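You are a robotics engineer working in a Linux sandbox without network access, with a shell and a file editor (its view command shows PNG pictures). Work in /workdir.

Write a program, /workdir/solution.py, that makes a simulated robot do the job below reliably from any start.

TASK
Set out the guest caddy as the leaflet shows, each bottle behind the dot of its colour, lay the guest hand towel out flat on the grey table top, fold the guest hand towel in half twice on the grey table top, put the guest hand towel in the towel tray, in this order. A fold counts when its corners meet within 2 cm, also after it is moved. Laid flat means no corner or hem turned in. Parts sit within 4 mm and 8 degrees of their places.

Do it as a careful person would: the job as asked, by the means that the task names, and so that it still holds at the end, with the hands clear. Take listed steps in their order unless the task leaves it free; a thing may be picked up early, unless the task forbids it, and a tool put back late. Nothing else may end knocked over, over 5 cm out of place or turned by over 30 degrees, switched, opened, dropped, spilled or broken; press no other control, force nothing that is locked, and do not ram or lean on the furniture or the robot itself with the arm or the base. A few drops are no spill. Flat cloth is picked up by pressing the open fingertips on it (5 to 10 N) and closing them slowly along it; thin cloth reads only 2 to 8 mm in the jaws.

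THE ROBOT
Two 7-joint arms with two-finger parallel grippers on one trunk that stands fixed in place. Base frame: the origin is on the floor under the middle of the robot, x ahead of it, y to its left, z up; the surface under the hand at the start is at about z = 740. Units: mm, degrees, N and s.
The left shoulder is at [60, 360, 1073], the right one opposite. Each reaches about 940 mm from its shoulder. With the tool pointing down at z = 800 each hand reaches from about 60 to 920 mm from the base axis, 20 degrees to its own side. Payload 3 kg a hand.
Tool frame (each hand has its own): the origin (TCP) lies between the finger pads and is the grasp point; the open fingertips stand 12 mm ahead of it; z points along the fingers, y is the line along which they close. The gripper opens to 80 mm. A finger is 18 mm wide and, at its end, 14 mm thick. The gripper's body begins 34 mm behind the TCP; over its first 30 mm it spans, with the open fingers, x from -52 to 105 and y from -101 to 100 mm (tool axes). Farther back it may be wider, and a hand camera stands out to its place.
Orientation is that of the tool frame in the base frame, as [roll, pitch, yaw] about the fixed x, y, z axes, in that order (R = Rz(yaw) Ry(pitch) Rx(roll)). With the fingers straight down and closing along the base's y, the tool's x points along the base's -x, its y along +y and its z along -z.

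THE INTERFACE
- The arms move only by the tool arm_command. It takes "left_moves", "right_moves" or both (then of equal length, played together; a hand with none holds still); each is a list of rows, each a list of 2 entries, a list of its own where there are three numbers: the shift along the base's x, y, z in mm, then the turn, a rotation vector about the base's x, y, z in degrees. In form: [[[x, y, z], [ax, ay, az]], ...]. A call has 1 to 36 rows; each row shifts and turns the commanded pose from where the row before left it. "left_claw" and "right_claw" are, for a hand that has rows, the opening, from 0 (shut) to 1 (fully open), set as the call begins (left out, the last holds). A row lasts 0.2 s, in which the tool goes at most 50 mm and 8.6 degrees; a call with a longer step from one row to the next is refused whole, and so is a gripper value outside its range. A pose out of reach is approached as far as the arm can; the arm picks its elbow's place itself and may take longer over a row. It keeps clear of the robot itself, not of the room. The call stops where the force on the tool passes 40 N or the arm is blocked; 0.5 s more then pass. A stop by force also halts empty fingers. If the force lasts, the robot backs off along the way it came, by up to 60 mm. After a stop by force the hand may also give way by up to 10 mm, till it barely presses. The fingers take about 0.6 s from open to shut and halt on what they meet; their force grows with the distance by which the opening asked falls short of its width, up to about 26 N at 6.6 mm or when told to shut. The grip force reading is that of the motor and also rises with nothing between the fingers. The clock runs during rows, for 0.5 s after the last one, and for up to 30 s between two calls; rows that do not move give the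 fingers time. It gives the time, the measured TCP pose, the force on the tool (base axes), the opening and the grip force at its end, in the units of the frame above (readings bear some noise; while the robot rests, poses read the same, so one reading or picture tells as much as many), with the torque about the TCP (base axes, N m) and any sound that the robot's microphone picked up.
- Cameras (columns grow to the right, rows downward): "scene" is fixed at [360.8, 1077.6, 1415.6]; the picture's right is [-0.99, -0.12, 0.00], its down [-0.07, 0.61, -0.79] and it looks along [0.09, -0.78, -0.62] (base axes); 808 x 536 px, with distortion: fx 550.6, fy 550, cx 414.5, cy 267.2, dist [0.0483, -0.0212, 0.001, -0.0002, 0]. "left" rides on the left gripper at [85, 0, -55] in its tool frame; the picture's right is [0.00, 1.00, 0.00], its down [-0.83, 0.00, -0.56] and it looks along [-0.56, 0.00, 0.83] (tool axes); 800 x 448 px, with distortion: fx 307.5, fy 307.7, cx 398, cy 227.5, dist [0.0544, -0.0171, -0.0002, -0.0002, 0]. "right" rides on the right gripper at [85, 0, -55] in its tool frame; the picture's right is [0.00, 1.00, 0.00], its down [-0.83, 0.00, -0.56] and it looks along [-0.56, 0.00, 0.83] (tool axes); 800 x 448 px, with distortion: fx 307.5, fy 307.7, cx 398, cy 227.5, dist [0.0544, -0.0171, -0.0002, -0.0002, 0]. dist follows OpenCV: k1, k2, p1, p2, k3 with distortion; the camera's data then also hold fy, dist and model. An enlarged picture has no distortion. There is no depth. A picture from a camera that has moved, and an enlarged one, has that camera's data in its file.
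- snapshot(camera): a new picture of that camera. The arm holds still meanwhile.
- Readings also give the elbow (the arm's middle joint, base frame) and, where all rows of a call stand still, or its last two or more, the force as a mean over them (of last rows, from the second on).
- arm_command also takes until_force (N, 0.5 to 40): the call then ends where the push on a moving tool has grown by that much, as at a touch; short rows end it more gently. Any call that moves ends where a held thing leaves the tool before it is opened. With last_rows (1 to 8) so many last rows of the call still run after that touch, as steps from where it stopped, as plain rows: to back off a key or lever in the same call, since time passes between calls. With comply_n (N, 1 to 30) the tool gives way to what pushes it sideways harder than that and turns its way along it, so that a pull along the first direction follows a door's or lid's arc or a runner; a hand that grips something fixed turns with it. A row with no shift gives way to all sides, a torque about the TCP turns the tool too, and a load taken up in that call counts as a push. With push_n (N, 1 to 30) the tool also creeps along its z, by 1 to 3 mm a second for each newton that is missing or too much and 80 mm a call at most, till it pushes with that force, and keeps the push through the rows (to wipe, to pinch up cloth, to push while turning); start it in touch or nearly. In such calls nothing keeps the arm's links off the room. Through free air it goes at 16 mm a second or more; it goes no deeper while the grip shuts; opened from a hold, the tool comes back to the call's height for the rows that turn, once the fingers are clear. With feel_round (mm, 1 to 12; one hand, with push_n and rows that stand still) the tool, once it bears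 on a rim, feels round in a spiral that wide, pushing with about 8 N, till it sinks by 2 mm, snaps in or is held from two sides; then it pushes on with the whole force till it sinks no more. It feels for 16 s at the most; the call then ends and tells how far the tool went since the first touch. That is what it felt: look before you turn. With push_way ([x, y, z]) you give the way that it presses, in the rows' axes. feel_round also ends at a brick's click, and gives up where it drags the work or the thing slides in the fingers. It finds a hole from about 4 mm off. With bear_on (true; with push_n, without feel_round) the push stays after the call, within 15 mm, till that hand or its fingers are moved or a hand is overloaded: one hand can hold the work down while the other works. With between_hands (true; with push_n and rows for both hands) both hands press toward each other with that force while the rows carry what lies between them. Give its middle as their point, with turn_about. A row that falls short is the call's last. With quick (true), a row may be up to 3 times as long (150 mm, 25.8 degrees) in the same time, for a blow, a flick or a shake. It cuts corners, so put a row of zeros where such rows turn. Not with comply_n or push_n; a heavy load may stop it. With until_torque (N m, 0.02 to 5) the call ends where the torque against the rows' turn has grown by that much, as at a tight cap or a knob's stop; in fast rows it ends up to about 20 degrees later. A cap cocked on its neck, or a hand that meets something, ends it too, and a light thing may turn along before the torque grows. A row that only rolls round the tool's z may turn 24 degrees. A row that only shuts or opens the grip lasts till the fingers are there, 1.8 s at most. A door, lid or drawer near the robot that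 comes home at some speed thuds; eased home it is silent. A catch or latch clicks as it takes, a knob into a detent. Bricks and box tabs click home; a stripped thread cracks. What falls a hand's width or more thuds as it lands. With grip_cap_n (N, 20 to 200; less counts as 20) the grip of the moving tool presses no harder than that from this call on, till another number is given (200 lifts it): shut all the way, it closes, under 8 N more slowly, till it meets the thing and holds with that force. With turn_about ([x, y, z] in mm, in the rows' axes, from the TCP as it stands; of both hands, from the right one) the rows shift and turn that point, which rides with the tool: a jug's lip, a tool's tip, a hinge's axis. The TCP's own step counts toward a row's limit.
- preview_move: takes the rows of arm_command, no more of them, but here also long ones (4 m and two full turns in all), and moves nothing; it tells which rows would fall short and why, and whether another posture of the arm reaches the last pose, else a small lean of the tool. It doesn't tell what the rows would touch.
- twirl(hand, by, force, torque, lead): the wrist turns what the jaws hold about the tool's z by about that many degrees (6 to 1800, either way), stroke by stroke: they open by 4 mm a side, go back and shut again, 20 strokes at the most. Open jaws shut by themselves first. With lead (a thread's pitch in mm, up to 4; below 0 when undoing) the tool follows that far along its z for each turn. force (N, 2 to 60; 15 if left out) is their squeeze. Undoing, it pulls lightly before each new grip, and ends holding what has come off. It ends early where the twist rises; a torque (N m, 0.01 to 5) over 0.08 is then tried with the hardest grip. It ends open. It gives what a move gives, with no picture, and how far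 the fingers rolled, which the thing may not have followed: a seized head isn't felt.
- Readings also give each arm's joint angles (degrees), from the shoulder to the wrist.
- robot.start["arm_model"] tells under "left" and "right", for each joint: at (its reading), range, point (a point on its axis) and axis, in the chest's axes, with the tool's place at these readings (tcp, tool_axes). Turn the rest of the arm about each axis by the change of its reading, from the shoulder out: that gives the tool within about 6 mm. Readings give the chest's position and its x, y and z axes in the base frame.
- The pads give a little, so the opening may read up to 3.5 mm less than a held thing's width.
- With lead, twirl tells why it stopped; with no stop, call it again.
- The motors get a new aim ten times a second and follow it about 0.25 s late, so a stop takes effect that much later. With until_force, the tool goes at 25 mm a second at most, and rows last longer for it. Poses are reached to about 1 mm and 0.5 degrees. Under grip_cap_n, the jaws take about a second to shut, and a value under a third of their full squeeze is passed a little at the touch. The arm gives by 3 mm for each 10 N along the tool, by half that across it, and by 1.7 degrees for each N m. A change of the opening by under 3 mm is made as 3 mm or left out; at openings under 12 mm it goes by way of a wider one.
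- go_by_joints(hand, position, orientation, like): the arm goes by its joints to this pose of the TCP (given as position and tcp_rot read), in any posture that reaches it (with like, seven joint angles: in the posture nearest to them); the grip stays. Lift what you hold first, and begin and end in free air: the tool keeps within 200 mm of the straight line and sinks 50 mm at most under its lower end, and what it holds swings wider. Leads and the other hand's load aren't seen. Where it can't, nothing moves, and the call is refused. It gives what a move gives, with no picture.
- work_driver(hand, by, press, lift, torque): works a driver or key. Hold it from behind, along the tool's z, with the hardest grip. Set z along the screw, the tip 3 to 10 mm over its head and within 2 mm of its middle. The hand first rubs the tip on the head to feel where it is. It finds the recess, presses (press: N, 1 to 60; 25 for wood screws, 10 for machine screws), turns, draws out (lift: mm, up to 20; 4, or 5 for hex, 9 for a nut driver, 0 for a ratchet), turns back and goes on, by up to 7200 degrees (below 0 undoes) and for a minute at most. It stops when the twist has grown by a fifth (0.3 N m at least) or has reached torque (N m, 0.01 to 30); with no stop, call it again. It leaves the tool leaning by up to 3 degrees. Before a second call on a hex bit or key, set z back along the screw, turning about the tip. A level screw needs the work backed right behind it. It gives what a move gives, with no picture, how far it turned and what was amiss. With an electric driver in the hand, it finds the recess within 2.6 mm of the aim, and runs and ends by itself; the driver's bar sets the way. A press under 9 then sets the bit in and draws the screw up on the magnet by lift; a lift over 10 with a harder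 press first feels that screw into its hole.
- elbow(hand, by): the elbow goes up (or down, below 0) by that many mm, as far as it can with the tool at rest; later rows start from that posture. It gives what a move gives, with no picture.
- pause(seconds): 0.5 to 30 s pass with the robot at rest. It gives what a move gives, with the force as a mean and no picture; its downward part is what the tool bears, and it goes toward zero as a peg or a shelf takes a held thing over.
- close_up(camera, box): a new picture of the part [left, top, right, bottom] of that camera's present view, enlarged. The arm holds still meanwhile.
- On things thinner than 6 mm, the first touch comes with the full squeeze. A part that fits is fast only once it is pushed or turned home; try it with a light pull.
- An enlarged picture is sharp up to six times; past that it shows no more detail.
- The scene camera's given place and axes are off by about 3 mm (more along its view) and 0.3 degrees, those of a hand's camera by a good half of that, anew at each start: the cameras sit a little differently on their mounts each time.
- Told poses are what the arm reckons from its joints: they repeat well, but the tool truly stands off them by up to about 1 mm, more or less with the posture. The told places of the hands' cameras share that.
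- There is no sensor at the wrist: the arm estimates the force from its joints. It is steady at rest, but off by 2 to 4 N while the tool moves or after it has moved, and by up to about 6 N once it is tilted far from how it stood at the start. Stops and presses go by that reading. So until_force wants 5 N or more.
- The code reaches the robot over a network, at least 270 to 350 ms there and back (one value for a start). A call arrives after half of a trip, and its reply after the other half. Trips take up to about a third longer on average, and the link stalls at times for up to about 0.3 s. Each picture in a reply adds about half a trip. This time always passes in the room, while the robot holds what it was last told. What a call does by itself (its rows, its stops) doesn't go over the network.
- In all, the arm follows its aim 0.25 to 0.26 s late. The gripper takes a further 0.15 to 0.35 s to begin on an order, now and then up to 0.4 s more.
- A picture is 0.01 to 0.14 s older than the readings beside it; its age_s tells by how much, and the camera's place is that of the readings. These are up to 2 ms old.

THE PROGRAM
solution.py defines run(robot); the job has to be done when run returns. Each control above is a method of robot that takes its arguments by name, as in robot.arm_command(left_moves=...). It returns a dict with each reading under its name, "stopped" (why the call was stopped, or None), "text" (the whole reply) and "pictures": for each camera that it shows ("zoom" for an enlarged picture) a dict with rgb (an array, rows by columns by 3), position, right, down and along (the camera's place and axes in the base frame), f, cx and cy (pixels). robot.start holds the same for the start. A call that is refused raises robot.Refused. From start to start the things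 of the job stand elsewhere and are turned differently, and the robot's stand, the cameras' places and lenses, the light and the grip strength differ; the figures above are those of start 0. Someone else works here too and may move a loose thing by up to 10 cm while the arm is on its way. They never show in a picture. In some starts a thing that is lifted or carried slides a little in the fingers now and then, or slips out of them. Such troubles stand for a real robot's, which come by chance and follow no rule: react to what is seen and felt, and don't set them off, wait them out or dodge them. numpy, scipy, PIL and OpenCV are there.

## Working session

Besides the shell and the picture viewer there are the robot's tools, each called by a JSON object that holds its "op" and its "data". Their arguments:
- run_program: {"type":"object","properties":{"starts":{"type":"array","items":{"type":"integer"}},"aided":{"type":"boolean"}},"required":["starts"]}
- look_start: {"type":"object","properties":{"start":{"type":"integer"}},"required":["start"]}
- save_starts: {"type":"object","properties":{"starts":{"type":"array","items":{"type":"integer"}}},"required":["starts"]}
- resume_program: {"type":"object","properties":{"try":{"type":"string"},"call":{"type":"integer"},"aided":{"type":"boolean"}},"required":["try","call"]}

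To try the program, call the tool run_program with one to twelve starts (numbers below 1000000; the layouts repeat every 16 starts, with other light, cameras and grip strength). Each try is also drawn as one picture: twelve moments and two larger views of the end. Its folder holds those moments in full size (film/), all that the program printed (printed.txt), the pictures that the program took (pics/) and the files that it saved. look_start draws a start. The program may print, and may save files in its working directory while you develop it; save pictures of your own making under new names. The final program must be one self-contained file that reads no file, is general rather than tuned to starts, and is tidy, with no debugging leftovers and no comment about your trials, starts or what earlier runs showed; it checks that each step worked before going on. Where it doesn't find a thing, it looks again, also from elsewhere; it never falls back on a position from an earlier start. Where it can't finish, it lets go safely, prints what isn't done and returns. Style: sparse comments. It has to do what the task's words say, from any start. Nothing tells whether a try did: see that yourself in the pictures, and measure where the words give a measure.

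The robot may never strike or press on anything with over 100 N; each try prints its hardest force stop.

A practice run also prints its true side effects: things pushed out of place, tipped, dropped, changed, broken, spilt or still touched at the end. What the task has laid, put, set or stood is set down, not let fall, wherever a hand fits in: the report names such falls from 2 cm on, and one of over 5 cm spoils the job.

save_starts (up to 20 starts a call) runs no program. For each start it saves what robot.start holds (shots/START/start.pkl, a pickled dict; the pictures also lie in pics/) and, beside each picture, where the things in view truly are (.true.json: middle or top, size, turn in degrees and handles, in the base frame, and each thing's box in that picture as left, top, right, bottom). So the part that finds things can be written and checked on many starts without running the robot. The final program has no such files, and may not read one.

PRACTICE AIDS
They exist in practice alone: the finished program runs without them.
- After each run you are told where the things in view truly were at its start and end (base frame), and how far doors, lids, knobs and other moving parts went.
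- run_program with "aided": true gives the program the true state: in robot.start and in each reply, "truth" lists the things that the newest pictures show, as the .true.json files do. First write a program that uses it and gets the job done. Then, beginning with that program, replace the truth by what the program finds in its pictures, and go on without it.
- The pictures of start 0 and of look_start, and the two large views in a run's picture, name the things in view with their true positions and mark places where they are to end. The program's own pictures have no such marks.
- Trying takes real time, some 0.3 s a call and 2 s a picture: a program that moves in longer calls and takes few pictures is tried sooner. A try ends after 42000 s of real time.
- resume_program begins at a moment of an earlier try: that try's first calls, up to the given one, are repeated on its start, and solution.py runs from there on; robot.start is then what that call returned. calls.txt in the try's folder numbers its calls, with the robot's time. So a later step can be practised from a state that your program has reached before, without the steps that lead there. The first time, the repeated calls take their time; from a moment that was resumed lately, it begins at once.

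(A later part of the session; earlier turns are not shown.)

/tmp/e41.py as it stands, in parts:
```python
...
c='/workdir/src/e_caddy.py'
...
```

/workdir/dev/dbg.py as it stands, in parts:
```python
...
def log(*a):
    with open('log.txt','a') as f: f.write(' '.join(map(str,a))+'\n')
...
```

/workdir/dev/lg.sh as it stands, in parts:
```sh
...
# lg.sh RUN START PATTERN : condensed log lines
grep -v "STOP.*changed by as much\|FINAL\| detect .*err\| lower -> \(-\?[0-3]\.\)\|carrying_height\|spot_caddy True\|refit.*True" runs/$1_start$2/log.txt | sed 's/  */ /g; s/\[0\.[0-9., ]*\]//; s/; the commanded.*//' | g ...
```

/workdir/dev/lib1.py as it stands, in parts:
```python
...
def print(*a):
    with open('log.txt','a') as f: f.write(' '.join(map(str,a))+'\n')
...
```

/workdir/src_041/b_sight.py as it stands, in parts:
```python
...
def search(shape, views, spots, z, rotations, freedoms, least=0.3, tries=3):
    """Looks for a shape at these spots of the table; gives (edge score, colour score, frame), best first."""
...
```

```bash
cd /workdir/runs; grep -H -E "ERR1|INSP|ERR2|TRAY" 040_*/log.txt 041_*/log.txt | sed -E 's#_start#:#; s#/log.txt##' | cut -c1-150
```

```text
040:161:52 118.2 ERR1 1 [-8, 12, 1] [10, 24, 20] 21.5
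040:161:85 194.2 INSP table [21, 7] [[-7, 13, 6], [5, 14, 7], [-14, 10, 29]] 19 [207, 153, 209, 144] low [11, 17] [-3, -2]
040:161:85 194.2 ERR2 False 21.3 [[-7, 13, 6], [5, 14, 7], [-14, 10, 29]] 19 redone 0
040:161:110 248.0 INSP tray [32, 8] [[-13, 15, 13], [5, 9, 11], [-27, 8, 34]] 31 [209, 150, 202, 152]
040:161:110 248.0 TRAY False 32.5 [[-13, 15, 13], [5, 9, 11], [-27, 8, 34]] 31 redone 0
040:176:59 137.5 ERR1 1 [-10, 10, 2] [-2, 15, 15] 12.4
040:176:122 244.3 INSP table [7, 20] [[-8, 11, 7], [-7, 17, 18], [-7, 0, 26]] 18 [213, 161, 204, 139] low [-1, 14] [0, 3]
040:176:122 244.3 ERR2 False 20.1 [[-8, 11, 7], [-7, 17, 18], [-7, 0, 26]] 18 redone 0
040:178:53 121.5 ERR1 1 [-17, 13, 3] [-7, 20, 20] 36.6
040:178:88 196.3 INSP table [5, 20] [[-15, 14, 7], [-7, 3, 13], [-5, -2, 28]] 21 [208, 153, 204, 145] low [-6, 18] [4, -3]
040:178:88 196.3 ERR2 True 19.4 [[-15, 14, 7], [-7, 3, 13], [-5, -2, 28]] 21 redone 0
040:178:114 249.5 INSP tray [6, 19] [[-1, 9, 15], [16, -5, 17], [10, -11, 29]] 23 [213, 153, 207, 151]
040:178:114 249.5 TRAY True 18.9 [[-1, 9, 15], [16, -5, 17], [10, -11, 29]] 23 redone 0
040:179:55 130.4 ERR1 1 [-12, 7, 9] [6, 15, 8] 18.7
040:179:89 211.1 INSP table [7, 17] [[-13, 7, 8], [0, 9, 14], [-3, -6, 28]] 16 [208, 155, 208, 150] low [-2, 13] [4, -3]
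040:179:89 211.1 ERR2 True 17.6 [[-13, 7, 8], [0, 9, 14], [-3, -6, 28]] 16 redone 0
040:179:114 260.6 INSP tray [3, 19] [[2, 7, 14], [18, 2, 17], [15, -14, 26]] 25 [209, 154, 212, 153]
040:179:114 260.6 TRAY True 18.4 [[2, 7, 14], [18, 2, 17], [15, -14, 26]] 25 redone 0
040:182:58 125.0 ERR1 1 [-9, 11, 14] [21, 20, 8] 30.8
040:182:89 199.8 INSP table [26, 11] [[-7, 13, 8], [1, 27, 12], [-26, 17, 22]] 31 [206, 157, 202, 154] low [10, 29] [-8, 2]
040:182:89 199.8 ERR2 False 27.1 [[-7, 13, 8], [1, 27, 12], [-26, 17, 22]] 31 redone 0
040:182:114 249.2 INSP tray [24, 4] [[-3, 13, 12], [10, 22, 12], [-14, 21, 23]] 25 [209, 155, 206, 150]
040:182:114 249.2 TRAY False 22.9 [[-3, 13, 12], [10, 22, 12], [-14, 21, 23]] 25 redone 0
040:183:55 133.8 ERR1 1 [-2, 6, 12] [15, 18, 14] 23.8
040:183:88 207.8 INSP table [21, 20] [[-1, 6, 8], [1, 15, 19], [-18, -3, 30]] 26 [204, 160, 205, 144] low [5, 12] [-3, 5]
040:183:88 207.8 ERR2 False 27.7 [[-1, 6, 8], [1, 15, 19], [-18, -3, 30]] 26 redone 0
040:183:113 258.9 INSP tray [17, 22] [[0, 10, 14], [-1, 15, 25], [-18, -5, 35]] 26 [207, 156, 208, 144]
040:183:113 258.9 TRAY False 26.6 [[0, 10, 14], [-1, 15, 25], [-18, -5, 35]] 26 redone 0
040:185:52 118.2 ERR1 1 [0, 6, 5] [-2, 7, 16] 9.3
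040:185:86 191.3 INSP table [5, 23] [[1, 6, 8], [0, 17, 17], [-3, -6, 33]] 23 [208, 159, 207, 148] low [-4, 12] [6, 6]
040:185:86 191.3 ERR2 False 22.1 [[1, 6, 8], [0, 17, 17], [-3, -6, 33]] 23 redone 0
040:185:111 243.4 INSP tray [18, 16] [[1, 10, 13], [3, 21, 19], [-15, 8, 30]] 22 [208, 154, 203, 152]
040:185:111 243.4 TRAY False 22.9 [[1, 10, 13], [3, 21, 19], [-15, 8, 30]] 22 redone 0
040:186:54 117.4 ERR1 1 [-1, 7, 5] [-10, 8, 18] 14.6
040:186:87 194.4 INSP table [4, 15] [[0, 6, 8], [-9, 12, 21], [-3, -3, 32]] 16 [208, 152, 208, 147] low [-3, 14] [3, -1]
040:186:87 194.4 ERR2 True 15.1 [[0, 6, 8], [-9, 12, 21], [-3, -3, 32]] 16 redone 0
040:186:111 242.7 INSP tray [2, 21] [[-1, -1, 15], [-6, 14, 21], [2, -8, 28]] 23 [213, 155, 207, 149]
040:186:111 242.7 TRAY False 20.6 [[-1, -1, 15], [-6, 14, 21], [2, -8, 28]] 23 redone 0
040:187:55 126.5 ERR1 1 [2, 2, 6] [2, 10, 16] 10.2
040:187:87 196.6 INSP table [6, 23] [[2, 3, 8], [0, 15, 12], [-4, -8, 31]] 23 [209, 157, 204, 143] low [-1, 10] [3, 5]
040:187:87 196.6 ERR2 False 22.4 [[2, 3, 8], [0, 15, 12], [-4, -8, 31]] 23 redone 0
040:187:111 246.4 INSP tray [8, 20] [[3, -2, 14], [-4, 14, 14], [-5, -3, 28]] 17 [209, 152, 205, 145]
040:187:111 246.4 TRAY False 20.2 [[3, -2, 14], [-4, 14, 14], [-5, -3, 28]] 17 redone 0
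040:188:55 136.0 ERR1 1 [0, 6, 5] [7, 15, 14] 10.2
040:188:91 216.0 INSP table [9, 26] [[0, 7, 8], [6, 13, 16], [-2, -11, 32]] 25 [206, 158, 207, 142] low [2, 12] [5, 1]
040:188:91 216.0 ERR2 False 26.1 [[0, 7, 8], [6, 13, 16], [-2, -11, 32]] 25 redone 0
040:188:115 265.7 INSP tray [2, 25] [[3, 3, 14], [19, 6, 13], [19, -20, 30]] 28 [207, 157, 213, 151]
040:188:115 265.7 TRAY False 24.5 [[3, 3, 14], [19, 6, 13], [19, -20, 30]] 28 redone 0
040:190:61 138.3 ERR1 1 [-2, 10, 9] [13, 10, 2] 15.3
040:190:96 213.6 INSP table [18, 20] [[-2, 10, 9], [-5, 21, 15], [-20, 2, 30]] 24 [208, 158, 203, 145] low [-3, 14] [-1, 7]
040:190:96 213.6 ERR2 False 25.7 [[-2, 10, 9], [-5, 21, 15], [-20, 2, 30]] 24 redone 0
040:190:122 265.5 INSP tray [7, 22] [[2, 14, 15], [-4, 22, 20], [-6, 1, 32]] 22 [206, 162, 207, 152]
040:190:122 265.5 TRAY False 21.9 [[2, 14, 15], [-4, 22, 20], [-6, 1, 32]] 22 redone 0
040:191:40 115.3 ERR1 0 [-412, 5, 9] [-410, 17, 0] inf
040:191:51 141.9 ERR1 0 [-409, 7, 14] [-410, 17, 0] inf
040:191:62 167.5 ERR1 0 [-407, 7, 15] [-410, 17, 0] inf
041:192:311 643.6 ERR1 0 [-33, 10, 36] [-54, 21, 15]
041:192:357 755.9 ERR1 0 [-50, 13, 30] [-61, 22, 14]
041:193:273 506.9 ERR1 1 [-2, 12, 5] [8, 21, 17]
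041:193:305 574.4 INSP table [12, 18] [[-2, 12, 7], [5, 15, 11], [-2, -3, 30]] 19 [204, 157, 206, 145] low [5, 21] [4, -4]
041:193:321 610.5 INSP table [8, 19] [[-3, 12, 7], [4, 13, 11], [0, -4, 31]] 17 [204, 157, 208, 145]
041:193:321 610.5 ERR2 True 19.2 [[-3, 12, 7], [4, 13, 11], [0, -4, 31]] 17
041:193:346 663.4 INSP tray [3, 19] [[-12, 12, 14], [2, 11, 14], [5, -8, 25]] 26 [214, 153, 205, 151]
041:193:346 663.4 TRAY True 18.6 [[-12, 12, 14], [2, 11, 14], [5, -8, 25]] 26
041:194:297 579.9 ERR1 1 [0, 13, 7] [16, 24, 10]
041:194:350 700.6 INSP table [18, 23] [[1, 13, 7], [-4, 21, 18], [-18, 1, 29]] 24 [206, 162, 207, 144] low [1, 19] [-1, 3]
041:194:366 735.8 INSP table [6, 22] [[1, 13, 7], [-4, 20, 18], [-5, -1, 23]] 21 [205, 160, 209, 147]
041:194:366 735.8 ERR2 False 21.7 [[1, 13, 7], [-4, 20, 18], [-5, -1, 23]] 21
041:194:370 741.8 INSP table [6, 22] [[1, 13, 7], [-4, 20, 18], [-5, -1, 23]] 21 [215, 169, 217, 154]
041:195:412 897.0 ERR1 0 [-9, 13, 14] [4, 19, 12]
041:195:458 1006.3 ERR1 1 [1, 10, 6] [-2, 15, 9]
041:196:328 668.2 ERR1 0 [-6, 19, 7] [24, 24, -2]
041:196:373 774.4 ERR1 0 [-11, 17, 15] [12, 25, 10]
041:196:419 875.5 ERR1 1 [-4, 5, 16] [-14, 14, 11]
041:196:448 935.9 INSP table [3, 68] [[-3, 5, 18], [-19, 34, 9], [-24, -86, 34]] 120 [185, 162, 204, 151] low [1, 31] [-9, -3]
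041:196:448 935.9 ERR2 False 67.1 [[-3, 5, 18], [-19, 34, 9], [-24, -86, 34]] 120
041:196:452 942.0 INSP table [57, 17] [[-3, 5, 18], [-19, 34, 9], [-24, -86, 34]] 120 [197, 170, 213, 156]
041:197:264 531.4 ERR1 0 [-10, 19, 13] [25, 22, 5]
041:197:308 637.6 ERR1 0 [-11, 12, 13] [21, 27, 6]
041:197:354 744.3 ERR1 0 [-97, 23, 9] [-55, 25, 8]
041:200:362 729.3 ERR1 0 [-4, 15, 11] [-15, 13, 4]
041:200:408 836.8 ERR1 0 [-67, 11, 16] [-32, 21, 34]
041:202:393 778.5 ERR1 1 [-1, 11, 5] [6, 19, 14]
041:202:425 849.0 INSP table [9, 17] [[-1, 12, 7], [-2, 17, 16], [-8, 1, 31]] 17 [205, 160, 206, 145] low [-1, 20] [0, -1]
041:202:441 877.6 INSP table [6, 18] [[-2, 12, 8], [-3, 16, 16], [-4, -1, 32]] 17 [205, 158, 207, 145]
041:202:441 877.6 ERR2 True 18.3 [[-2, 12, 8], [-3, 16, 16], [-4, -1, 32]] 17
041:202:466 931.1 INSP tray [3, 18] [[8, 6, 14], [10, 6, 19], [12, -13, 26]] 19 [216, 151, 208, 149]
041:202:466 931.1 TRAY True 17.1 [[8, 6, 14], [10, 6, 19], [12, -13, 26]] 19
041:203:263 497.1 ERR1 1 [-7, 18, 11] [26, 26, 7]
041:203:292 561.9 INSP table [33, -1] [[-6, 18, 3], [8, 20, 7], [-21, 25, 20]] 33 [214, 155, 205, 148] low [17, 14] [-7, -8]
041:203:308 589.6 INSP table [6, 8] [[-6, 18, 3], [9, 20, 7], [5, 13, 17]] 22 [214, 155, 206, 148]
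041:203:308 589.6 ERR2 True 16.9 [[-6, 18, 3], [9, 20, 7], [5, 13, 17]] 22
041:203:337 665.4 INSP tray [1, 10] [[-13, 22, 9], [3, 20, 11], [4, 12, 23]] 25 [210, 157, 209, 151]
041:203:337 665.4 TRAY True 8.6 [[-13, 22, 9], [3, 20, 11], [4, 12, 23]] 25
041:205:519 1018.7 ERR1 1 [-2, 10, 8] [7, 13, 17]
041:206:276 559.4 ERR1 1 [-8, 14, 8] [7, 17, 5]
041:206:308 634.4 INSP table [16, 18] [[-8, 14, 8], [-1, 21, 14], [-18, 5, 30]] 23 [207, 160, 203, 145] low [6, 16] [-7, 5]
041:206:324 662.3 INSP table [4, 22] [[-7, 14, 8], [-1, 21, 14], [-3, -1, 21]] 22 [208, 159, 208, 144]
041:206:324 662.3 ERR2 False 20.8 [[-7, 14, 8], [-1, 21, 14], [-3, -1, 21]] 22
041:206:328 670.0 INSP table [4, 22] [[-7, 14, 8], [-1, 21, 14], [-3, -1, 21]] 22 [217, 167, 218, 150]
041:207:384 811.7 ERR1 1 [-2, 7, 9] [7, 19, 11]
041:207:413 878.1 INSP table [16, 22] [[0, 6, 8], [-8, 16, 13], [-13, -4, 24]] 21 [204, 160, 205, 144] low [-1, 17] [1, 0]
041:207:429 913.7 INSP table [8, 14] [[-1, 7, 8], [-8, 16, 12], [-6, 4, 24]] 18 [205, 156, 205, 145]
041:207:429 913.7 ERR2 True 15.2 [[-1, 7, 8], [-8, 16, 12], [-6, 4, 24]] 18
041:207:454 965.8 INSP tray [8, 15] [[-6, 12, 15], [-8, 16, 20], [-7, 3, 27]] 18 [205, 158, 206, 150]
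041:207:454 965.8 TRAY True 16.0 [[-6, 12, 15], [-8, 16, 20], [-7, 3, 27]] 18
```

```bash
cd /workdir/runs; for n in 192 197 200 193 202 196; do echo == $n; grep -E -B5 "ERR1" 041_start$n/log.txt | grep -E "pinch|sight|ERR1" | cut -c1-210; done
```

```text
== 192
299 626.4 pinch -> True  L1/1 d34 gap[4.0, 4.8] [([4.8, 2.8], 4), ([4.2, 1.9], 6)] pitch[6, 0] at[[376, 408], [358, 157]] 
305  sight 25 [[1, 0], [-1, 1]] jaw [[[15, -1, 5]], [[15, 0, 11]]] [3.2, 4.5]
311 643.6 ERR1 0 [-33, 10, 36] [-54, 21, 15]
345 738.1 pinch -> True  L1/1 d34 gap[4.5, 4.5] [([4.7, 2.5], 4), ([4.3, 2.0], 5)] pitch[6, 0] at[[376, 422], [346, 166]] 
351  sight 25 [[2, -1], [-1, 1]] jaw [[[11, 0, -1]], [[13, 1, 11]]] [4.2, 4.5]
357 755.9 ERR1 0 [-50, 13, 30] [-61, 22, 14]
== 197
252 512.3 pinch -> True  L1/1 d34 gap[4.7, 5.0] [([4.1, 1.8], 5), ([4.1, 1.8], 5)] pitch[0, 0] at[[416, -108], [405, -361]] 
258  sight 25 [[-1, 0], [1, 0]] jaw [[[16, -1, 12]], [[14, 2, 13]]] [4.6, 4.7]
264 531.4 ERR1 0 [-10, 19, 13] [25, 22, 5]
296 620.0 pinch -> True  L1/1 d34 gap[3.4, 4.3] [([4.2, 1.8], 5), ([4.8, 2.5], 2)] pitch[0, 6] at[[406, -105], [419, -362]] 
302  sight 25 [[-1, 0], [1, 0]] jaw [[[20, 0, -1]], [[10, 1, 11]]] [3.4, 4.2]
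308 637.6 ERR1 0 [-11, 12, 13] [21, 27, 6]
342 727.2 pinch -> True  L1/1 d34 gap[4.6, 4.3] [([4.1, 1.9], 5), ([4.3, 1.9], 3)] pitch[0, 6] at[[396, -119], [434, -372]] 
348  sight 25 [[-2, 0], [1, 1]] jaw [[[13, -1, 13]], [[14, 1, 11]]] [4.6, 3.4]
354 744.3 ERR1 0 [-97, 23, 9] [-55, 25, 8]
== 200
350 712.4 pinch -> True  L1/1 d34 gap[5.1, 5.1] [([4.2, 1.9], 4), ([3.9, 1.6], 7)] pitch[0, 0] at[[339, 150], [331, -107]] 
356  sight 25 [[0, 0], [-1, 1]] jaw [[[16, -1, 11]], [[17, 2, 13]]] [5.1, 4.7]
362 729.3 ERR1 0 [-4, 15, 11] [-15, 13, 4]
396 818.8 pinch -> True  L1/1 d34 gap[2.7, 3.9] [([3.4, 1.2], 7), ([4.2, 1.6], 6)] pitch[0, 0] at[[334, 146], [333, -114]] 
402  sight 25 [[0, 0], [-1, 0]] jaw [[[-13, -20, 36]], [[9, -1, -4]]] [2.7, 3.1]
408 836.8 ERR1 0 [-67, 11, 16] [-32, 21, 34]
== 193
261 489.6 pinch -> True  L1/1 d34 gap[4.8, 5.7] [([3.7, 1.5], 4), ([5.2, 3.1], 2)] pitch[0, 6] at[[424, 134], [429, -112]] 
267  sight 25 [[1, 0], [0, 0]] jaw [[[17, -1, 8]], [[10, 0, 11]]] [4.6, 5.6]
273 506.9 ERR1 1 [-2, 12, 5] [8, 21, 17]
== 202
381 761.4 pinch -> True  L1/1 d34 gap[4.6, 4.6] [([4.1, 1.8], 4), ([3.7, 1.3], 4)] pitch[0, 0] at[[433, 127], [436, -127]] 
387  sight 25 [[0, 0], [-1, -1]] jaw [[[15, -1, 11]], [[16, 1, 12]]] [4.6, 4.6]
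393 778.5 ERR1 1 [-1, 11, 5] [6, 19, 14]
== 196
316 651.2 pinch -> True  L1/1 d34 gap[4.8, 4.5] [([4.0, 1.6], 6), ([4.2, 1.8], 7)] pitch[0, 0] at[[436, 164], [439, -90]] 
322  sight 25 [[-1, 0], [1, 0]] jaw [[[18, -1, 13]], [[11, 1, 13]]] [4.8, 4.5]
328 668.2 ERR1 0 [-6, 19, 7] [24, 24, -2]
361 756.4 pinch -> True  L1/1 d34 gap[3.4, 4.2] [([4.2, 1.3], 5), ([4.6, 2.3], 4)] pitch[0, 0] at[[430, 157], [430, -103]] 
367  sight 25 [[-1, -1], [1, 0]] jaw [[[15, 0, -3]], [[12, 2, 12]]] [2.9, 4.2]
373 774.4 ERR1 0 [-11, 17, 15] [12, 25, 10]
407 858.5 pinch -> True  L1/1 d34 gap[3.2, 3.5] [([3.9, 1.5], 5), ([4.9, 2.7], 4)] pitch[0, 6] at[[395, 139], [431, -113]] 
413  sight 25 [[0, -1], [1, 0]] jaw [[[17, 0, -1]], [[11, 1, 11]]] [3.0, 3.5]
419 875.5 ERR1 1 [-4, 5, 16] [-14, 14, 11]
```

```bash
cd /workdir/runs; tail -42 041_start194/log.txt | cut -c1-200; sed -n 1,315p ../src/a_base.py
```

```text
359 719.4 pinch -> True  L4/1 d44 gap[4.9] [([17.4, 18.4], 1)] pitch[0] at[[512, 121]] 
364 732.8 look a0.26 [205, 160, 209, 147] [[548, 138, 763], [553, 139, 743], [554, 152, 747], [549, 159, 758]] 0.28 772.0
366  gauge l 4 ([-2, -20], [4, 2]) truth low..top [[3, -19, 3], [3, -6, 7], [-2, 1, 18], [-2, -20, 23]]
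366 735.8 INSP table [6, 22] [[1, 13, 7], [-4, 20, 18], [-5, -1, 23]] 21 [205, 160, 209, 147]
366 735.8 ERR2 False 21.7 [[1, 13, 7], [-4, 20, 18], [-5, -1, 23]] 21
368 738.8 look a0.28 [215, 169, 217, 154] [[548, 138, 763], [553, 139, 743], [554, 152, 747], [549, 159, 758]] 0.28 772.0
   hems --:7.9 --:8.2 --:8.2 3-:8.3
370  gauge l 4 ([-7, -24], [-1, -2]) truth low..top [[-2, -23, 3], [-2, -10, 7], [-7, -4, 18], [-7, -25, 23]]
370 741.8 INSP table [6, 22] [[1, 13, 7], [-4, 20, 18], [-5, -1, 23]] 21 [215, 169, 217, 154]
379 759.5 pinch -> True  L4/1 d44 gap[5.4] [([17.5, 17.1], 3)] pitch[0] at[[527, 121]] 
383 777.5 shake_out -> None   
388 795.7 look a0.50 False [[392, -103, 771], [670, -66, 746], [684, 128, 743], [624, 51, 743]] 0.49 775.0
   hems -0:6.6 01:6.6 -0:6.7 --:7.3
397 816.9 pinch -> True  L1/1 d34 gap[4.4, 3.1] [([4.7, 2.1], 5), ([4.5, 2.2], 2)] pitch[0, 6] at[[564, 115], [402, -94]] 
   lay short
  STOP 399 823.7 stopped in row 12 (right hand): the force on the tool changed by as much as was asked; the commanded pose now lies on the row's line, as far along as the tool g
399 823.7 draw_taut 122.00 -> 138.19   
406 846.0 look a0.43 [207, 344, 138, 333] [[410, -155, 768], [549, -168, 743], [594, 158, 743], [386, 139, 745]] 0.44 805.0
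   hems 3-:5.6 --:6.1 1-:6.5 3-:6.5
  STOP 413 863.6 stopped in row 3 (right hand): the held thing left the tool; the commanded pose is now the measured one
415 867.3 pinch -> True  L1/1 d34 gap[3.9, 6.8] [([7.9, 5.3], 18), ([7.7, 4.9], 14)] pitch[0, 0] at[[407, 132], [424, -162]] 
   lay short
  STOP 417 877.7 stopped in row 31 (left hand): the force on the tool changed by as much as was asked; the commanded pose now lies on the row's line, as far along as the tool go
417 877.7 draw_taut 122.00 -> 176.62   
417 877.7 crosswise_site -> [392.2  37.6]   
424 901.2 look a0.68 [280, 357, 151, 415] [[374, -121, 773], [490, -200, 743], [687, 167, 743], [403, 201, 748]] 0.69 774.0
   hems 23:3.8 12:4.8 1-:5.8 -2:5.9
433 922.6 pinch -> True  L1/1 d34 gap[4.4, 9.4] [([5.4, 3.1], 3), ([6.9, 4.5], 8)] pitch[12, 0] at[[664, 160], [421, 190]] 
   lay short
  STOP 435 930.6 stopped in row 11 (left hand): the force on the tool changed by as much as was asked; the commanded pose now lies on the row's line, as far along as the tool go
435 930.6 draw_taut 113.12 -> 126.66   
442 952.3 look a0.56 [263, 330, 196, 296] [[575, -237, 752], [657, 44, 743], [422, 124, 752], [420, -166, 763]] 0.57 770.0
   hems 01:4.4 --:5.5 --:5.7 01:6.3
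451 973.8 pinch -> True  L1/1 d34 gap[3.2, 4.6] [([6.9, 4.6], 4), ([7.3, 5.4], 2)] pitch[-24, 24] at[[570, -213], [639, 33]] 
   lay sure
  STOP 453 980.1 stopped in row 10 (left hand): the force on the tool changed by as much as was asked; the commanded pose now lies on the row's line, as far along as the tool go
453 980.1 draw_taut 119.90 -> 131.46   
458 998.1 GIVEUP time
463 1011.8 see_brush_in_hole -> F[ 678.  -463.6  748. ][ 0.7 -0.7 -0.3] [0.51] true[ 0. -2.] z748.0 tilt0 yaw1 caddy[641.0, -360.0] est[ 640.4 -362. ] 
463 1011.8 look_over -> None [0.55, 0.59, 0.59, 0.65, 0.71]  
463 1011.8 set_out -> []   
463 1011.8 DONE {'caddy': [], 'towel': ['its corners meeting within 2 cm']}
"""Sets out the guest caddy, then lays out, folds and puts away the guest hand towel.

A pose is [x, y, z, yaw, lean x, lean y]: the tool points down, is turned by yaw (at 0 its camera
is on the robot's side), and its fingers then lean toward (lean x, lean y) by that many degrees.
"""
import copy
import itertools
import math
from collections import namedtuple

import cv2
import numpy as np
from scipy.optimize import minimize
from scipy.spatial import cKDTree
from scipy.spatial.transform import Rotation

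TABLE = 740.0
HANDS = ("left", "right")
SIDE = {"left": 1, "right": -1}
OTHER = {"left": "right", "right": "left"}
SHOULDER = {"left": np.array([60.0, 360, 1073]), "right": np.array([60.0, -360, 1073])}
CAMERA_AT = np.array([85.0, 0, -55])
FINGERTIP = 12.0
DOWNWARD = np.diag([-1.0, 1, -1])
STILL = [[0, 0, 0], [0, 0, 0]]
norm = np.linalg.norm


class GiveUp(Exception):
    """A step can't be finished."""


# ---------------------------------------------------------------- geometry

def vec(*parts):
    return np.hstack(parts).astype(float)


def unit(v):
    return v / np.maximum(norm(v, axis=-1, keepdims=True), 1e-9)


def heading(v):
    return math.degrees(math.atan2(v[1], v[0]))


def way(angle):
    angle = np.radians(angle)
    return np.stack([np.cos(angle), np.sin(angle)], -1)


def left_of(v):
    return np.stack([-v[..., 1], v[..., 0]], -1)


def wrap(angle, middle=0.0, span=360.0):
    return (angle - middle + span / 2) % span - span / 2 + middle


def cost_of(option):
    return option[0]


def turn(x=0.0, y=0.0, z=0.0):
    return cv2.Rodrigues(np.radians(vec(x, y, z)))[0]


def rigid(rotation, origin):
    frame = np.eye(4)
    frame[:3, :3], frame[:3, 3] = rotation, origin
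    return frame


def upright(xy, z=TABLE, yaw=0.0):
    return rigid(turn(z=yaw), vec(xy[:2], z))


def stands(frame):
    return frame[2, 2] > 0.7


def roll_of(frame):
    """How far a lying thing has rolled from having its y axis up."""
    return math.degrees(math.atan2(frame[2, 0], frame[2, 1]))


def carry(frame, points):
    return np.asarray(points) @ frame[:3, :3].T + frame[:3, 3]


def at_height(xy, z):
    xy = np.asarray(xy, float)
    return np.concatenate([xy, np.full(xy.shape[:-1] + (1,), float(z))], -1)


def axes(pose):
    return turn(pose[5], -pose[4]) @ turn(z=pose[3]) @ DOWNWARD


def frame_of(pose):
    return rigid(axes(pose), pose[:3])


def azimuth(hand, xy):
    return heading(xy[:2] - SHOULDER[hand][:2])


def easy_yaw(hand, xy, yaw, span=360.0):
    """The equivalent yaw nearest to the middle of the last joint's range."""
    return wrap(yaw, azimuth(hand, xy) - 45 * SIDE[hand], span)


def pose_of(hand, frame):
    z = frame[:3, 2]
    lean = unit(z[:2]) * math.degrees(math.atan2(norm(z[:2]), -z[2]))
    yaw = heading((turn(lean[1], -lean[0]).T @ frame[:3, :3] @ DOWNWARD)[:, 0])
    return vec(frame[:3, 3], easy_yaw(hand, frame[:3, 3], yaw), lean)


def moved(pose, xy=(0, 0), z=0.0):
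    return pose + vec(xy, z, 0, 0, 0)


def tips_at(xy, z, yaw=0.0, lean=(0, 0)):
    pose = vec(xy, z, yaw, lean)
    pose[:3] -= FINGERTIP * axes(pose)[:, 2]
    return pose


def stretch(hand, pose):
    """Distance from the shoulder to the wrist."""
    z = axes(pose)[:, 2]
    d = SHOULDER[hand] - (pose[:3] - 207 * z)
    along = d @ z
    return math.hypot(along, math.sqrt(max(d @ d - along ** 2, 0)) - 88)


def strain(hand, pose):
    """0 for an easy pose, more toward the arm's limits, infinite beyond them."""
    length = stretch(hand, pose)
    twist = abs(pose[3] - azimuth(hand, pose) + 45 * SIDE[hand])
    if not 222 < length < 686 or twist > 155:
        return math.inf
    return 0.5 * max(0, 270 - length, length - 640) + 0.3 * max(0, twist - 110) + 2 * max(0, twist - 147)


# ---------------------------------------------------------------- obstacles

class Block:
    """An upright prism on the table: a rectangle, grown by a radius."""

    def __init__(self, middle, top, half=(0, 0), yaw=0.0, radius=0.0):
        self.middle, self.top, self.half, self.radius = vec(middle[:2]), top, vec(half), radius
        self.axes = turn(z=yaw)[:2, :2]

    def beside(self, xy):
        q = np.abs((xy - self.middle) @ self.axes) - self.half
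        return norm(np.maximum(q, 0), axis=-1) + np.minimum(q.max(-1), 0) - self.radius

    def distance(self, points, far=40.0):
        points = points[points[:, 2] < self.top + far]
        if not len(points):
            return far
        side, above = self.beside(points[:, :2]), points[:, 2] - self.top
        outside = np.hypot(np.maximum(side, 0), np.maximum(above, 0))
        return (outside + np.minimum(np.maximum(side, above), 0)).min()


class Heap(Block):
    """Discs round these spots."""

    def __init__(self, spots, top, radius):
        super().__init__((0, 0), top, radius=radius)
        self.spots = cKDTree(spots)

    def beside(self, xy):
        return self.spots.query(xy)[0] - self.radius


def lattice(*spans, step=14.0):
    lines = [np.linspace(a, b, math.ceil(abs(b - a) / step) + 1) for a, b in spans]
    return np.stack(np.meshgrid(*lines, indexing="ij"), -1).reshape(-1, len(spans))


PALM = np.vstack([
    lattice((-20, 20), (-101, 101), (-34, -34)),
    lattice((-24, 24), (-101, 101), (-60, -60), step=24),
    lattice((-32, 32), (-101, 101), (-95, -95), step=32),
    lattice((-52, -28), (-35, 35), (-85, -45), step=24),
    lattice((45, 106), (-21, 21), (-80, -40), step=21),
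    *[at_height(r * way(np.arange(0, 360, 30)), z) for r, z in ((50, -105), (55, -150), (62, -200), (62, -250))],
])


def fingers(gap):
    one = np.vstack([lattice((-9, 9), (gap / 2, gap / 2 + thick), (z, z), step=9)
                     for z, thick in ((12, 14), (-5, 15), (-18, 21), (-30, 26))])
    return np.vstack([one, one * (1, -1, 1)])


def crowding(pose, gap, blocks, gripped=(), room=12.0):
    """0 where the hand has room, more as it nears things, infinite where it would touch."""
    frame = frame_of(pose)
    palm, tips = carry(frame, PALM), carry(frame, fingers(gap))
    if palm[:, 2].min() < TABLE + 4 or tips[:, 2].min() < TABLE + 0.5:
        return math.inf
    whole = np.vstack([palm, tips])
    gaps = np.array([b.distance(whole) for b in blocks] + [b.distance(palm) + 6 for b in gripped] + [room])
    return math.inf if gaps.min() < 0.5 else float(np.sum(np.maximum(room - gaps, 0) ** 2) * 40 / room ** 2)


# ---------------------------------------------------------------- arms

class Arms:
    def __init__(self, robot):
        self.robot, self.now = robot, robot.start

    def frame(self, hand):
        rotation = Rotation.from_euler("xyz", self.now[hand + "_tcp_rot"], degrees=True)
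        return rigid(rotation.as_matrix(), self.now[hand + "_position"])

    def pose(self, hand):
        return pose_of(hand, self.frame(hand))

    def gap(self, hand):
        return self.now[hand + "_finger_gap"]

    def rows(self, paths, step, swing):
        """Rows that take each hand through its list of poses, all hands in time."""
        paths = {hand: [self.pose(hand), *path] for hand, path in paths.items()}
        rows = {hand: [] for hand in paths}
        for legs in zip(*[zip(path, path[1:]) for path in paths.values()]):
            count = max(math.ceil(max(norm((b - a)[:3]) / step, (abs(b[3] - a[3]) + norm((b - a)[4:])) / swing, 1))
                        for a, b in legs)
            for hand, (a, b) in zip(paths, legs):
                poses = np.linspace(a, b, count + 1)
                for p, q in zip(poses, poses[1:]):
                    spin = Rotation.from_matrix(axes(q) @ axes(p).T).as_rotvec(degrees=True)
                    rows[hand].append([(q - p)[:3].tolist(), spin.tolist()])
        return rows

    def command(self, rows, gap=None, **options):
        for hand, moves in rows.items():
            options[hand + "_moves"] = moves
            if gap is not None:
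                options[hand + "_claw"] = min(gap, 80) / 80
        self.now = self.robot.arm_command(**options)
        return not self.now["stopped"]

    def hold(self, hands, rows=1, gap=None, **options):
        return self.command({hand: [STILL] * rows for hand in hands}, gap, **options)

    def follow(self, paths, step=48.0, gap=None, **options):
        """True if the hands went all the way."""
        rows = self.rows(paths, step, 8.4)
        for i in range(0, max(map(len, rows.values())), 36):
            if not self.command({hand: moves[i:i + 36] for hand, moves in rows.items()}, gap, **options):
                return False
        if self.lag(paths) > 2.5 and not options:
            self.hold(paths)
        return self.lag(paths) < 8

    def lag(self, paths):
        return max(norm((self.pose(hand) - path[-1])[:3]) for hand, path in paths.items())

    def move(self, hand, *poses, **options):
        return self.follow({hand: poses}, **options)

    def settle(self, hand, pose):
        for _ in range(3):
            error = self.pose(hand) - pose
            if norm(error[:3]) < 0.4 and norm(error[3:]) < 0.4:
                break
            self.move(hand, pose, pose)

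    def route(self, hand, start, goal, height):
        """Up, round the shoulder at no less than that height, and down."""
        first, last = start.copy(), goal.copy()
        first[2], last[2] = max(start[2], height), max(goal[2], height)
        shoulder = SHOULDER[hand][:2]
        path = []
        for share in np.linspace(0, 1, math.ceil(norm((last - first)[:2]) / 140) + 1)[1:]:
            pose = first + share * (last - first)
            radius = np.interp(share, (0, 1), [norm(p[:2] - shoulder) for p in (first, last)])
            angle = np.interp(share, (0, 1), [azimuth(hand, p) for p in (first, last)])
            pose[:2] = shoulder + radius * way(angle)
            path.append(pose)
        return [first] * bool(first[2] > start[2] + 1) + path + [goal] * bool(last[2] > goal[2] or not path)

    def travel(self, hand, goal, height=890.0, **options):
        if self.move(hand, *self.route(hand, self.pose(hand), goal, height), **options):
            return True
        return not self.now["stopped"] and min(self.pose(hand)[2], goal[2]) >= height and self.by_joints(hand, goal)

    def by_joints(self, hand, goal, **options):
        turns = Rotation.from_matrix(axes(goal)).as_euler("xyz", degrees=True)
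        try:
            self.now = self.robot.go_by_joints(hand=hand, position=goal[:3].tolist(), orientation=turns.tolist(), **options)
        except self.robot.Refused:
            return False
        return self.lag({hand: [goal]}) < 8

    def routes(self, goals, height):
        paths = {hand: self.route(hand, self.pose(hand), goal, height) for hand, goal in goals.items()}
        return {hand: path + path[-1:] * (max(map(len, paths.values())) - len(path)) for hand, path in paths.items()}

    def can_follow(self, paths):
        rows = self.rows(paths, 400, 60)
        try:
            reply = self.robot.preview_move(**{hand + "_moves": moves for hand, moves in rows.items()})
        except self.robot.Refused:
            return False
        return "every row is in reach" in reply["text"]
```

```bash
cd /workdir; diff -rq src src_041; cd runs; for r in 033 034 035 036 037 038 039; do echo == $r $(ls -d ${r}_* 2>/dev/null | wc -l); grep -h -E "ERR2|INSP table" ${r}_*/log.txt 2>/dev/null | head -3 | cut -c1-160; grep -h -c -E "ERR2" ${r}_*/log.txt 2>/dev/null | paste -sd+ | bc; done
```

```text
Files src/e_caddy.py and src_041/e_caddy.py differ
== 033 0
== 034 12
83 195.1 INSP table [9, 25] [[3, 1, 8], [-2, 17, 26], [-5, -1, 30]] 18 [209, 161, 206, 144] low [-2, 11] [3, 9]
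99 224.1 INSP table [2, 22] [[3, 1, 8], [-4, 17, 26], [1, -1, 20]] 19 [209, 160, 207, 147]
115 252.9 INSP table [2, 23] [[3, 1, 8], [-4, 17, 25], [5, -3, 19]] 22 [208, 160, 205, 148]
== 035 1
== 036 1
== 037 12
97 253.3 INSP table [46, 36] [[44, 9, 3], [40, 41, 24], [-33, 3, 42]] 82 [204, 166, 209, 150]
97 253.3 ERR2 [[44, 9, 3], [40, 41, 24], [-33, 3, 42]] 82
75 180.2 INSP table [12, 36] [[9, -3, 8], [19, 12, 14], [4, -17, 36]] 33 [209, 161, 209, 138]
== 038 12
78 184.5 INSP table [4, 1] [[-36, 72, 3], [-5, -38, 21], [-28, -13, 15]] 114 [180, 210, 206, 179]
78 184.5 ERR2 [[-36, 72, 3], [-5, -38, 21], [-28, -13, 15]] 114
83 203.3 INSP table [6, 4] [[-18, 51, 3], [-30, 44, 9], [-19, 48, 23]] 54 [210, 164, 208, 146]
== 039 12
77 184.0 ERR2 [[0, 12, 9], [-1, 13, 17], [-7, -3, 29]] 17
77 185.0 ERR2 [[-1, 16, 5], [17, 12, 14], [8, 0, 30]] 21
82 209.0 ERR2 [[-4, 11, 11], [1, 14, 18], [-158, -182, 3]] 252bash: bc: command not found
bash: bc: command not found
bash: bc: command not found
bash: bc: command not found
bash: bc: command not found
bash: bc: command not found
bash: bc: command not found
```

```bash
cd /workdir/runs; cat > /tmp/r72.py <<'EOF'
import re,glob,ast,numpy as np
rows=[]
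for f in sorted(glob.glob('/workdir/runs/0[34]*_start*/log.txt')):
    e1=None
    for l in open(f):
        if 'ERR1' in l:
            m=re.findall(r'\[(-?\d+), (-?\d+), (-?\d+)\]',l)
            e1=[tuple(map(int,x)) for x in m[:2]] if len(m)>=2 else None
        elif ('INSP table' in l or 'ERR2' in l) and e1:
            m=re.search(r'\[\[.*?\]\]',l)
            if m:
                s=np.array(ast.literal_eval(m.group(0)))
                if s.shape==(3,3) and np.abs(s[:,:2]).max()<45:
                    rows.append((f.split('/')[3],*s[0,:2],*e1[1][:2],*(s[1]-s[2])[:2],*s[2,:2]))
            e1=None
for r in rows: print(r[0],*r[1:])
A=np.array([r[1:] for r in rows],float); print(len(A))
for k,name in ((4,'L3-L4 x'),(5,'L3-L4 s')):
    X=np.c_[np.ones(len(A)),A[:,:4]]; c,*_=np.linalg.lstsq(X,A[:,k],rcond=None); res=A[:,k]-X@c
    print(name,c.round(2),'se',(np.sqrt(np.diag(np.linalg.inv(X.T@X)))*res.std()).round(2),'sd',res.std().round(1))
EOF
python /tmp/r72.py
```

```text
030_start112 0 11 14 18 7 24 2 -7
030_start114 -1 10 -5 15 -1 17 0 -1
030_start115 -3 8 8 9 11 18 -11 4
030_start118 -4 9 7 11 5 15 -4 8
030_start119 -10 6 -4 15 -6 14 6 -1
030_start121 2 11 7 16 10 21 -2 5
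030_start122 2 13 4 17 5 15 2 -1
030_start124 -2 13 6 21 6 15 -3 6
031_start128 1 12 10 15 23 13 -26 15
031_start130 1 9 0 15 1 18 -5 -4
031_start131 -4 5 4 10 -1 20 -5 -6
031_start139 -2 10 10 15 11 22 -9 -6
031_start142 -2 10 9 12 2 20 -6 -1
034_start146 3 1 0 7 3 18 -5 -1
034_start150 -3 12 11 16 9 17 -6 -3
034_start150 3 8 -1 10 -1 22 -5 0
034_start153 1 10 2 10 1 18 -3 -1
034_start153 -3 15 3 16 15 22 -18 2
034_start154 -1 5 8 8 3 20 -2 -11
034_start155 1 5 -7 8 -4 18 -4 -9
034_start159 3 12 11 17 6 25 4 -9
037_start130 44 9 38 2 73 38 -33 3
037_start145 9 -3 7 -1 15 29 4 -17
037_start146 25 -6 10 -8 10 36 11 -25
038_start150 -8 20 9 -2 -11 2 -13 21
038_start151 29 21 -30 1 30 1 -1 8
038_start154 -14 21 8 1 -6 -3 -19 18
039_start153 0 12 6 17 6 16 -7 -3
039_start162 -1 16 12 21 9 12 8 0
039_start167 0 2 -25 15 -29 36 -8 -31
039_start170 0 13 3 17 3 12 21 -31
039_start171 -5 20 21 26 30 6 -27 21
039_start172 0 18 -4 19 20 12 -5 -4
039_start177 -2 15 9 19 9 14 11 -21
040_start161 -7 13 10 24 19 4 -14 10
040_start176 -8 11 -2 15 0 17 -7 0
040_start178 -15 14 -7 20 -2 5 -5 -2
040_start179 -13 7 6 15 3 15 -3 -6
040_start182 -7 13 21 20 27 10 -26 17
040_start183 -1 6 15 18 19 18 -18 -3
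040_start185 1 6 -2 7 3 23 -3 -6
040_start186 0 6 -10 8 -6 15 -3 -3
040_start187 2 3 2 10 4 23 -4 -8
040_start188 0 7 7 15 8 24 -2 -11
040_start190 -2 10 13 10 15 19 -20 2
041_start193 -2 12 8 21 7 18 -2 -3
041_start194 1 13 16 24 14 20 -18 1
041_start202 -1 12 6 19 6 16 -8 1
041_start203 -6 18 26 26 29 -5 -21 25
041_start206 -8 14 7 17 17 16 -18 5
041_start207 0 6 7 19 5 20 -13 -4
51
L3-L4 x [-7.27  1.01  0.69  0.64  0.38] se [2.6  0.12 0.19 0.09 0.17] sd 6.9
L3-L4 s [24.9   0.36 -1.11  0.05  0.23] se [1.8  0.08 0.13 0.07 0.12] sd 4.8
```

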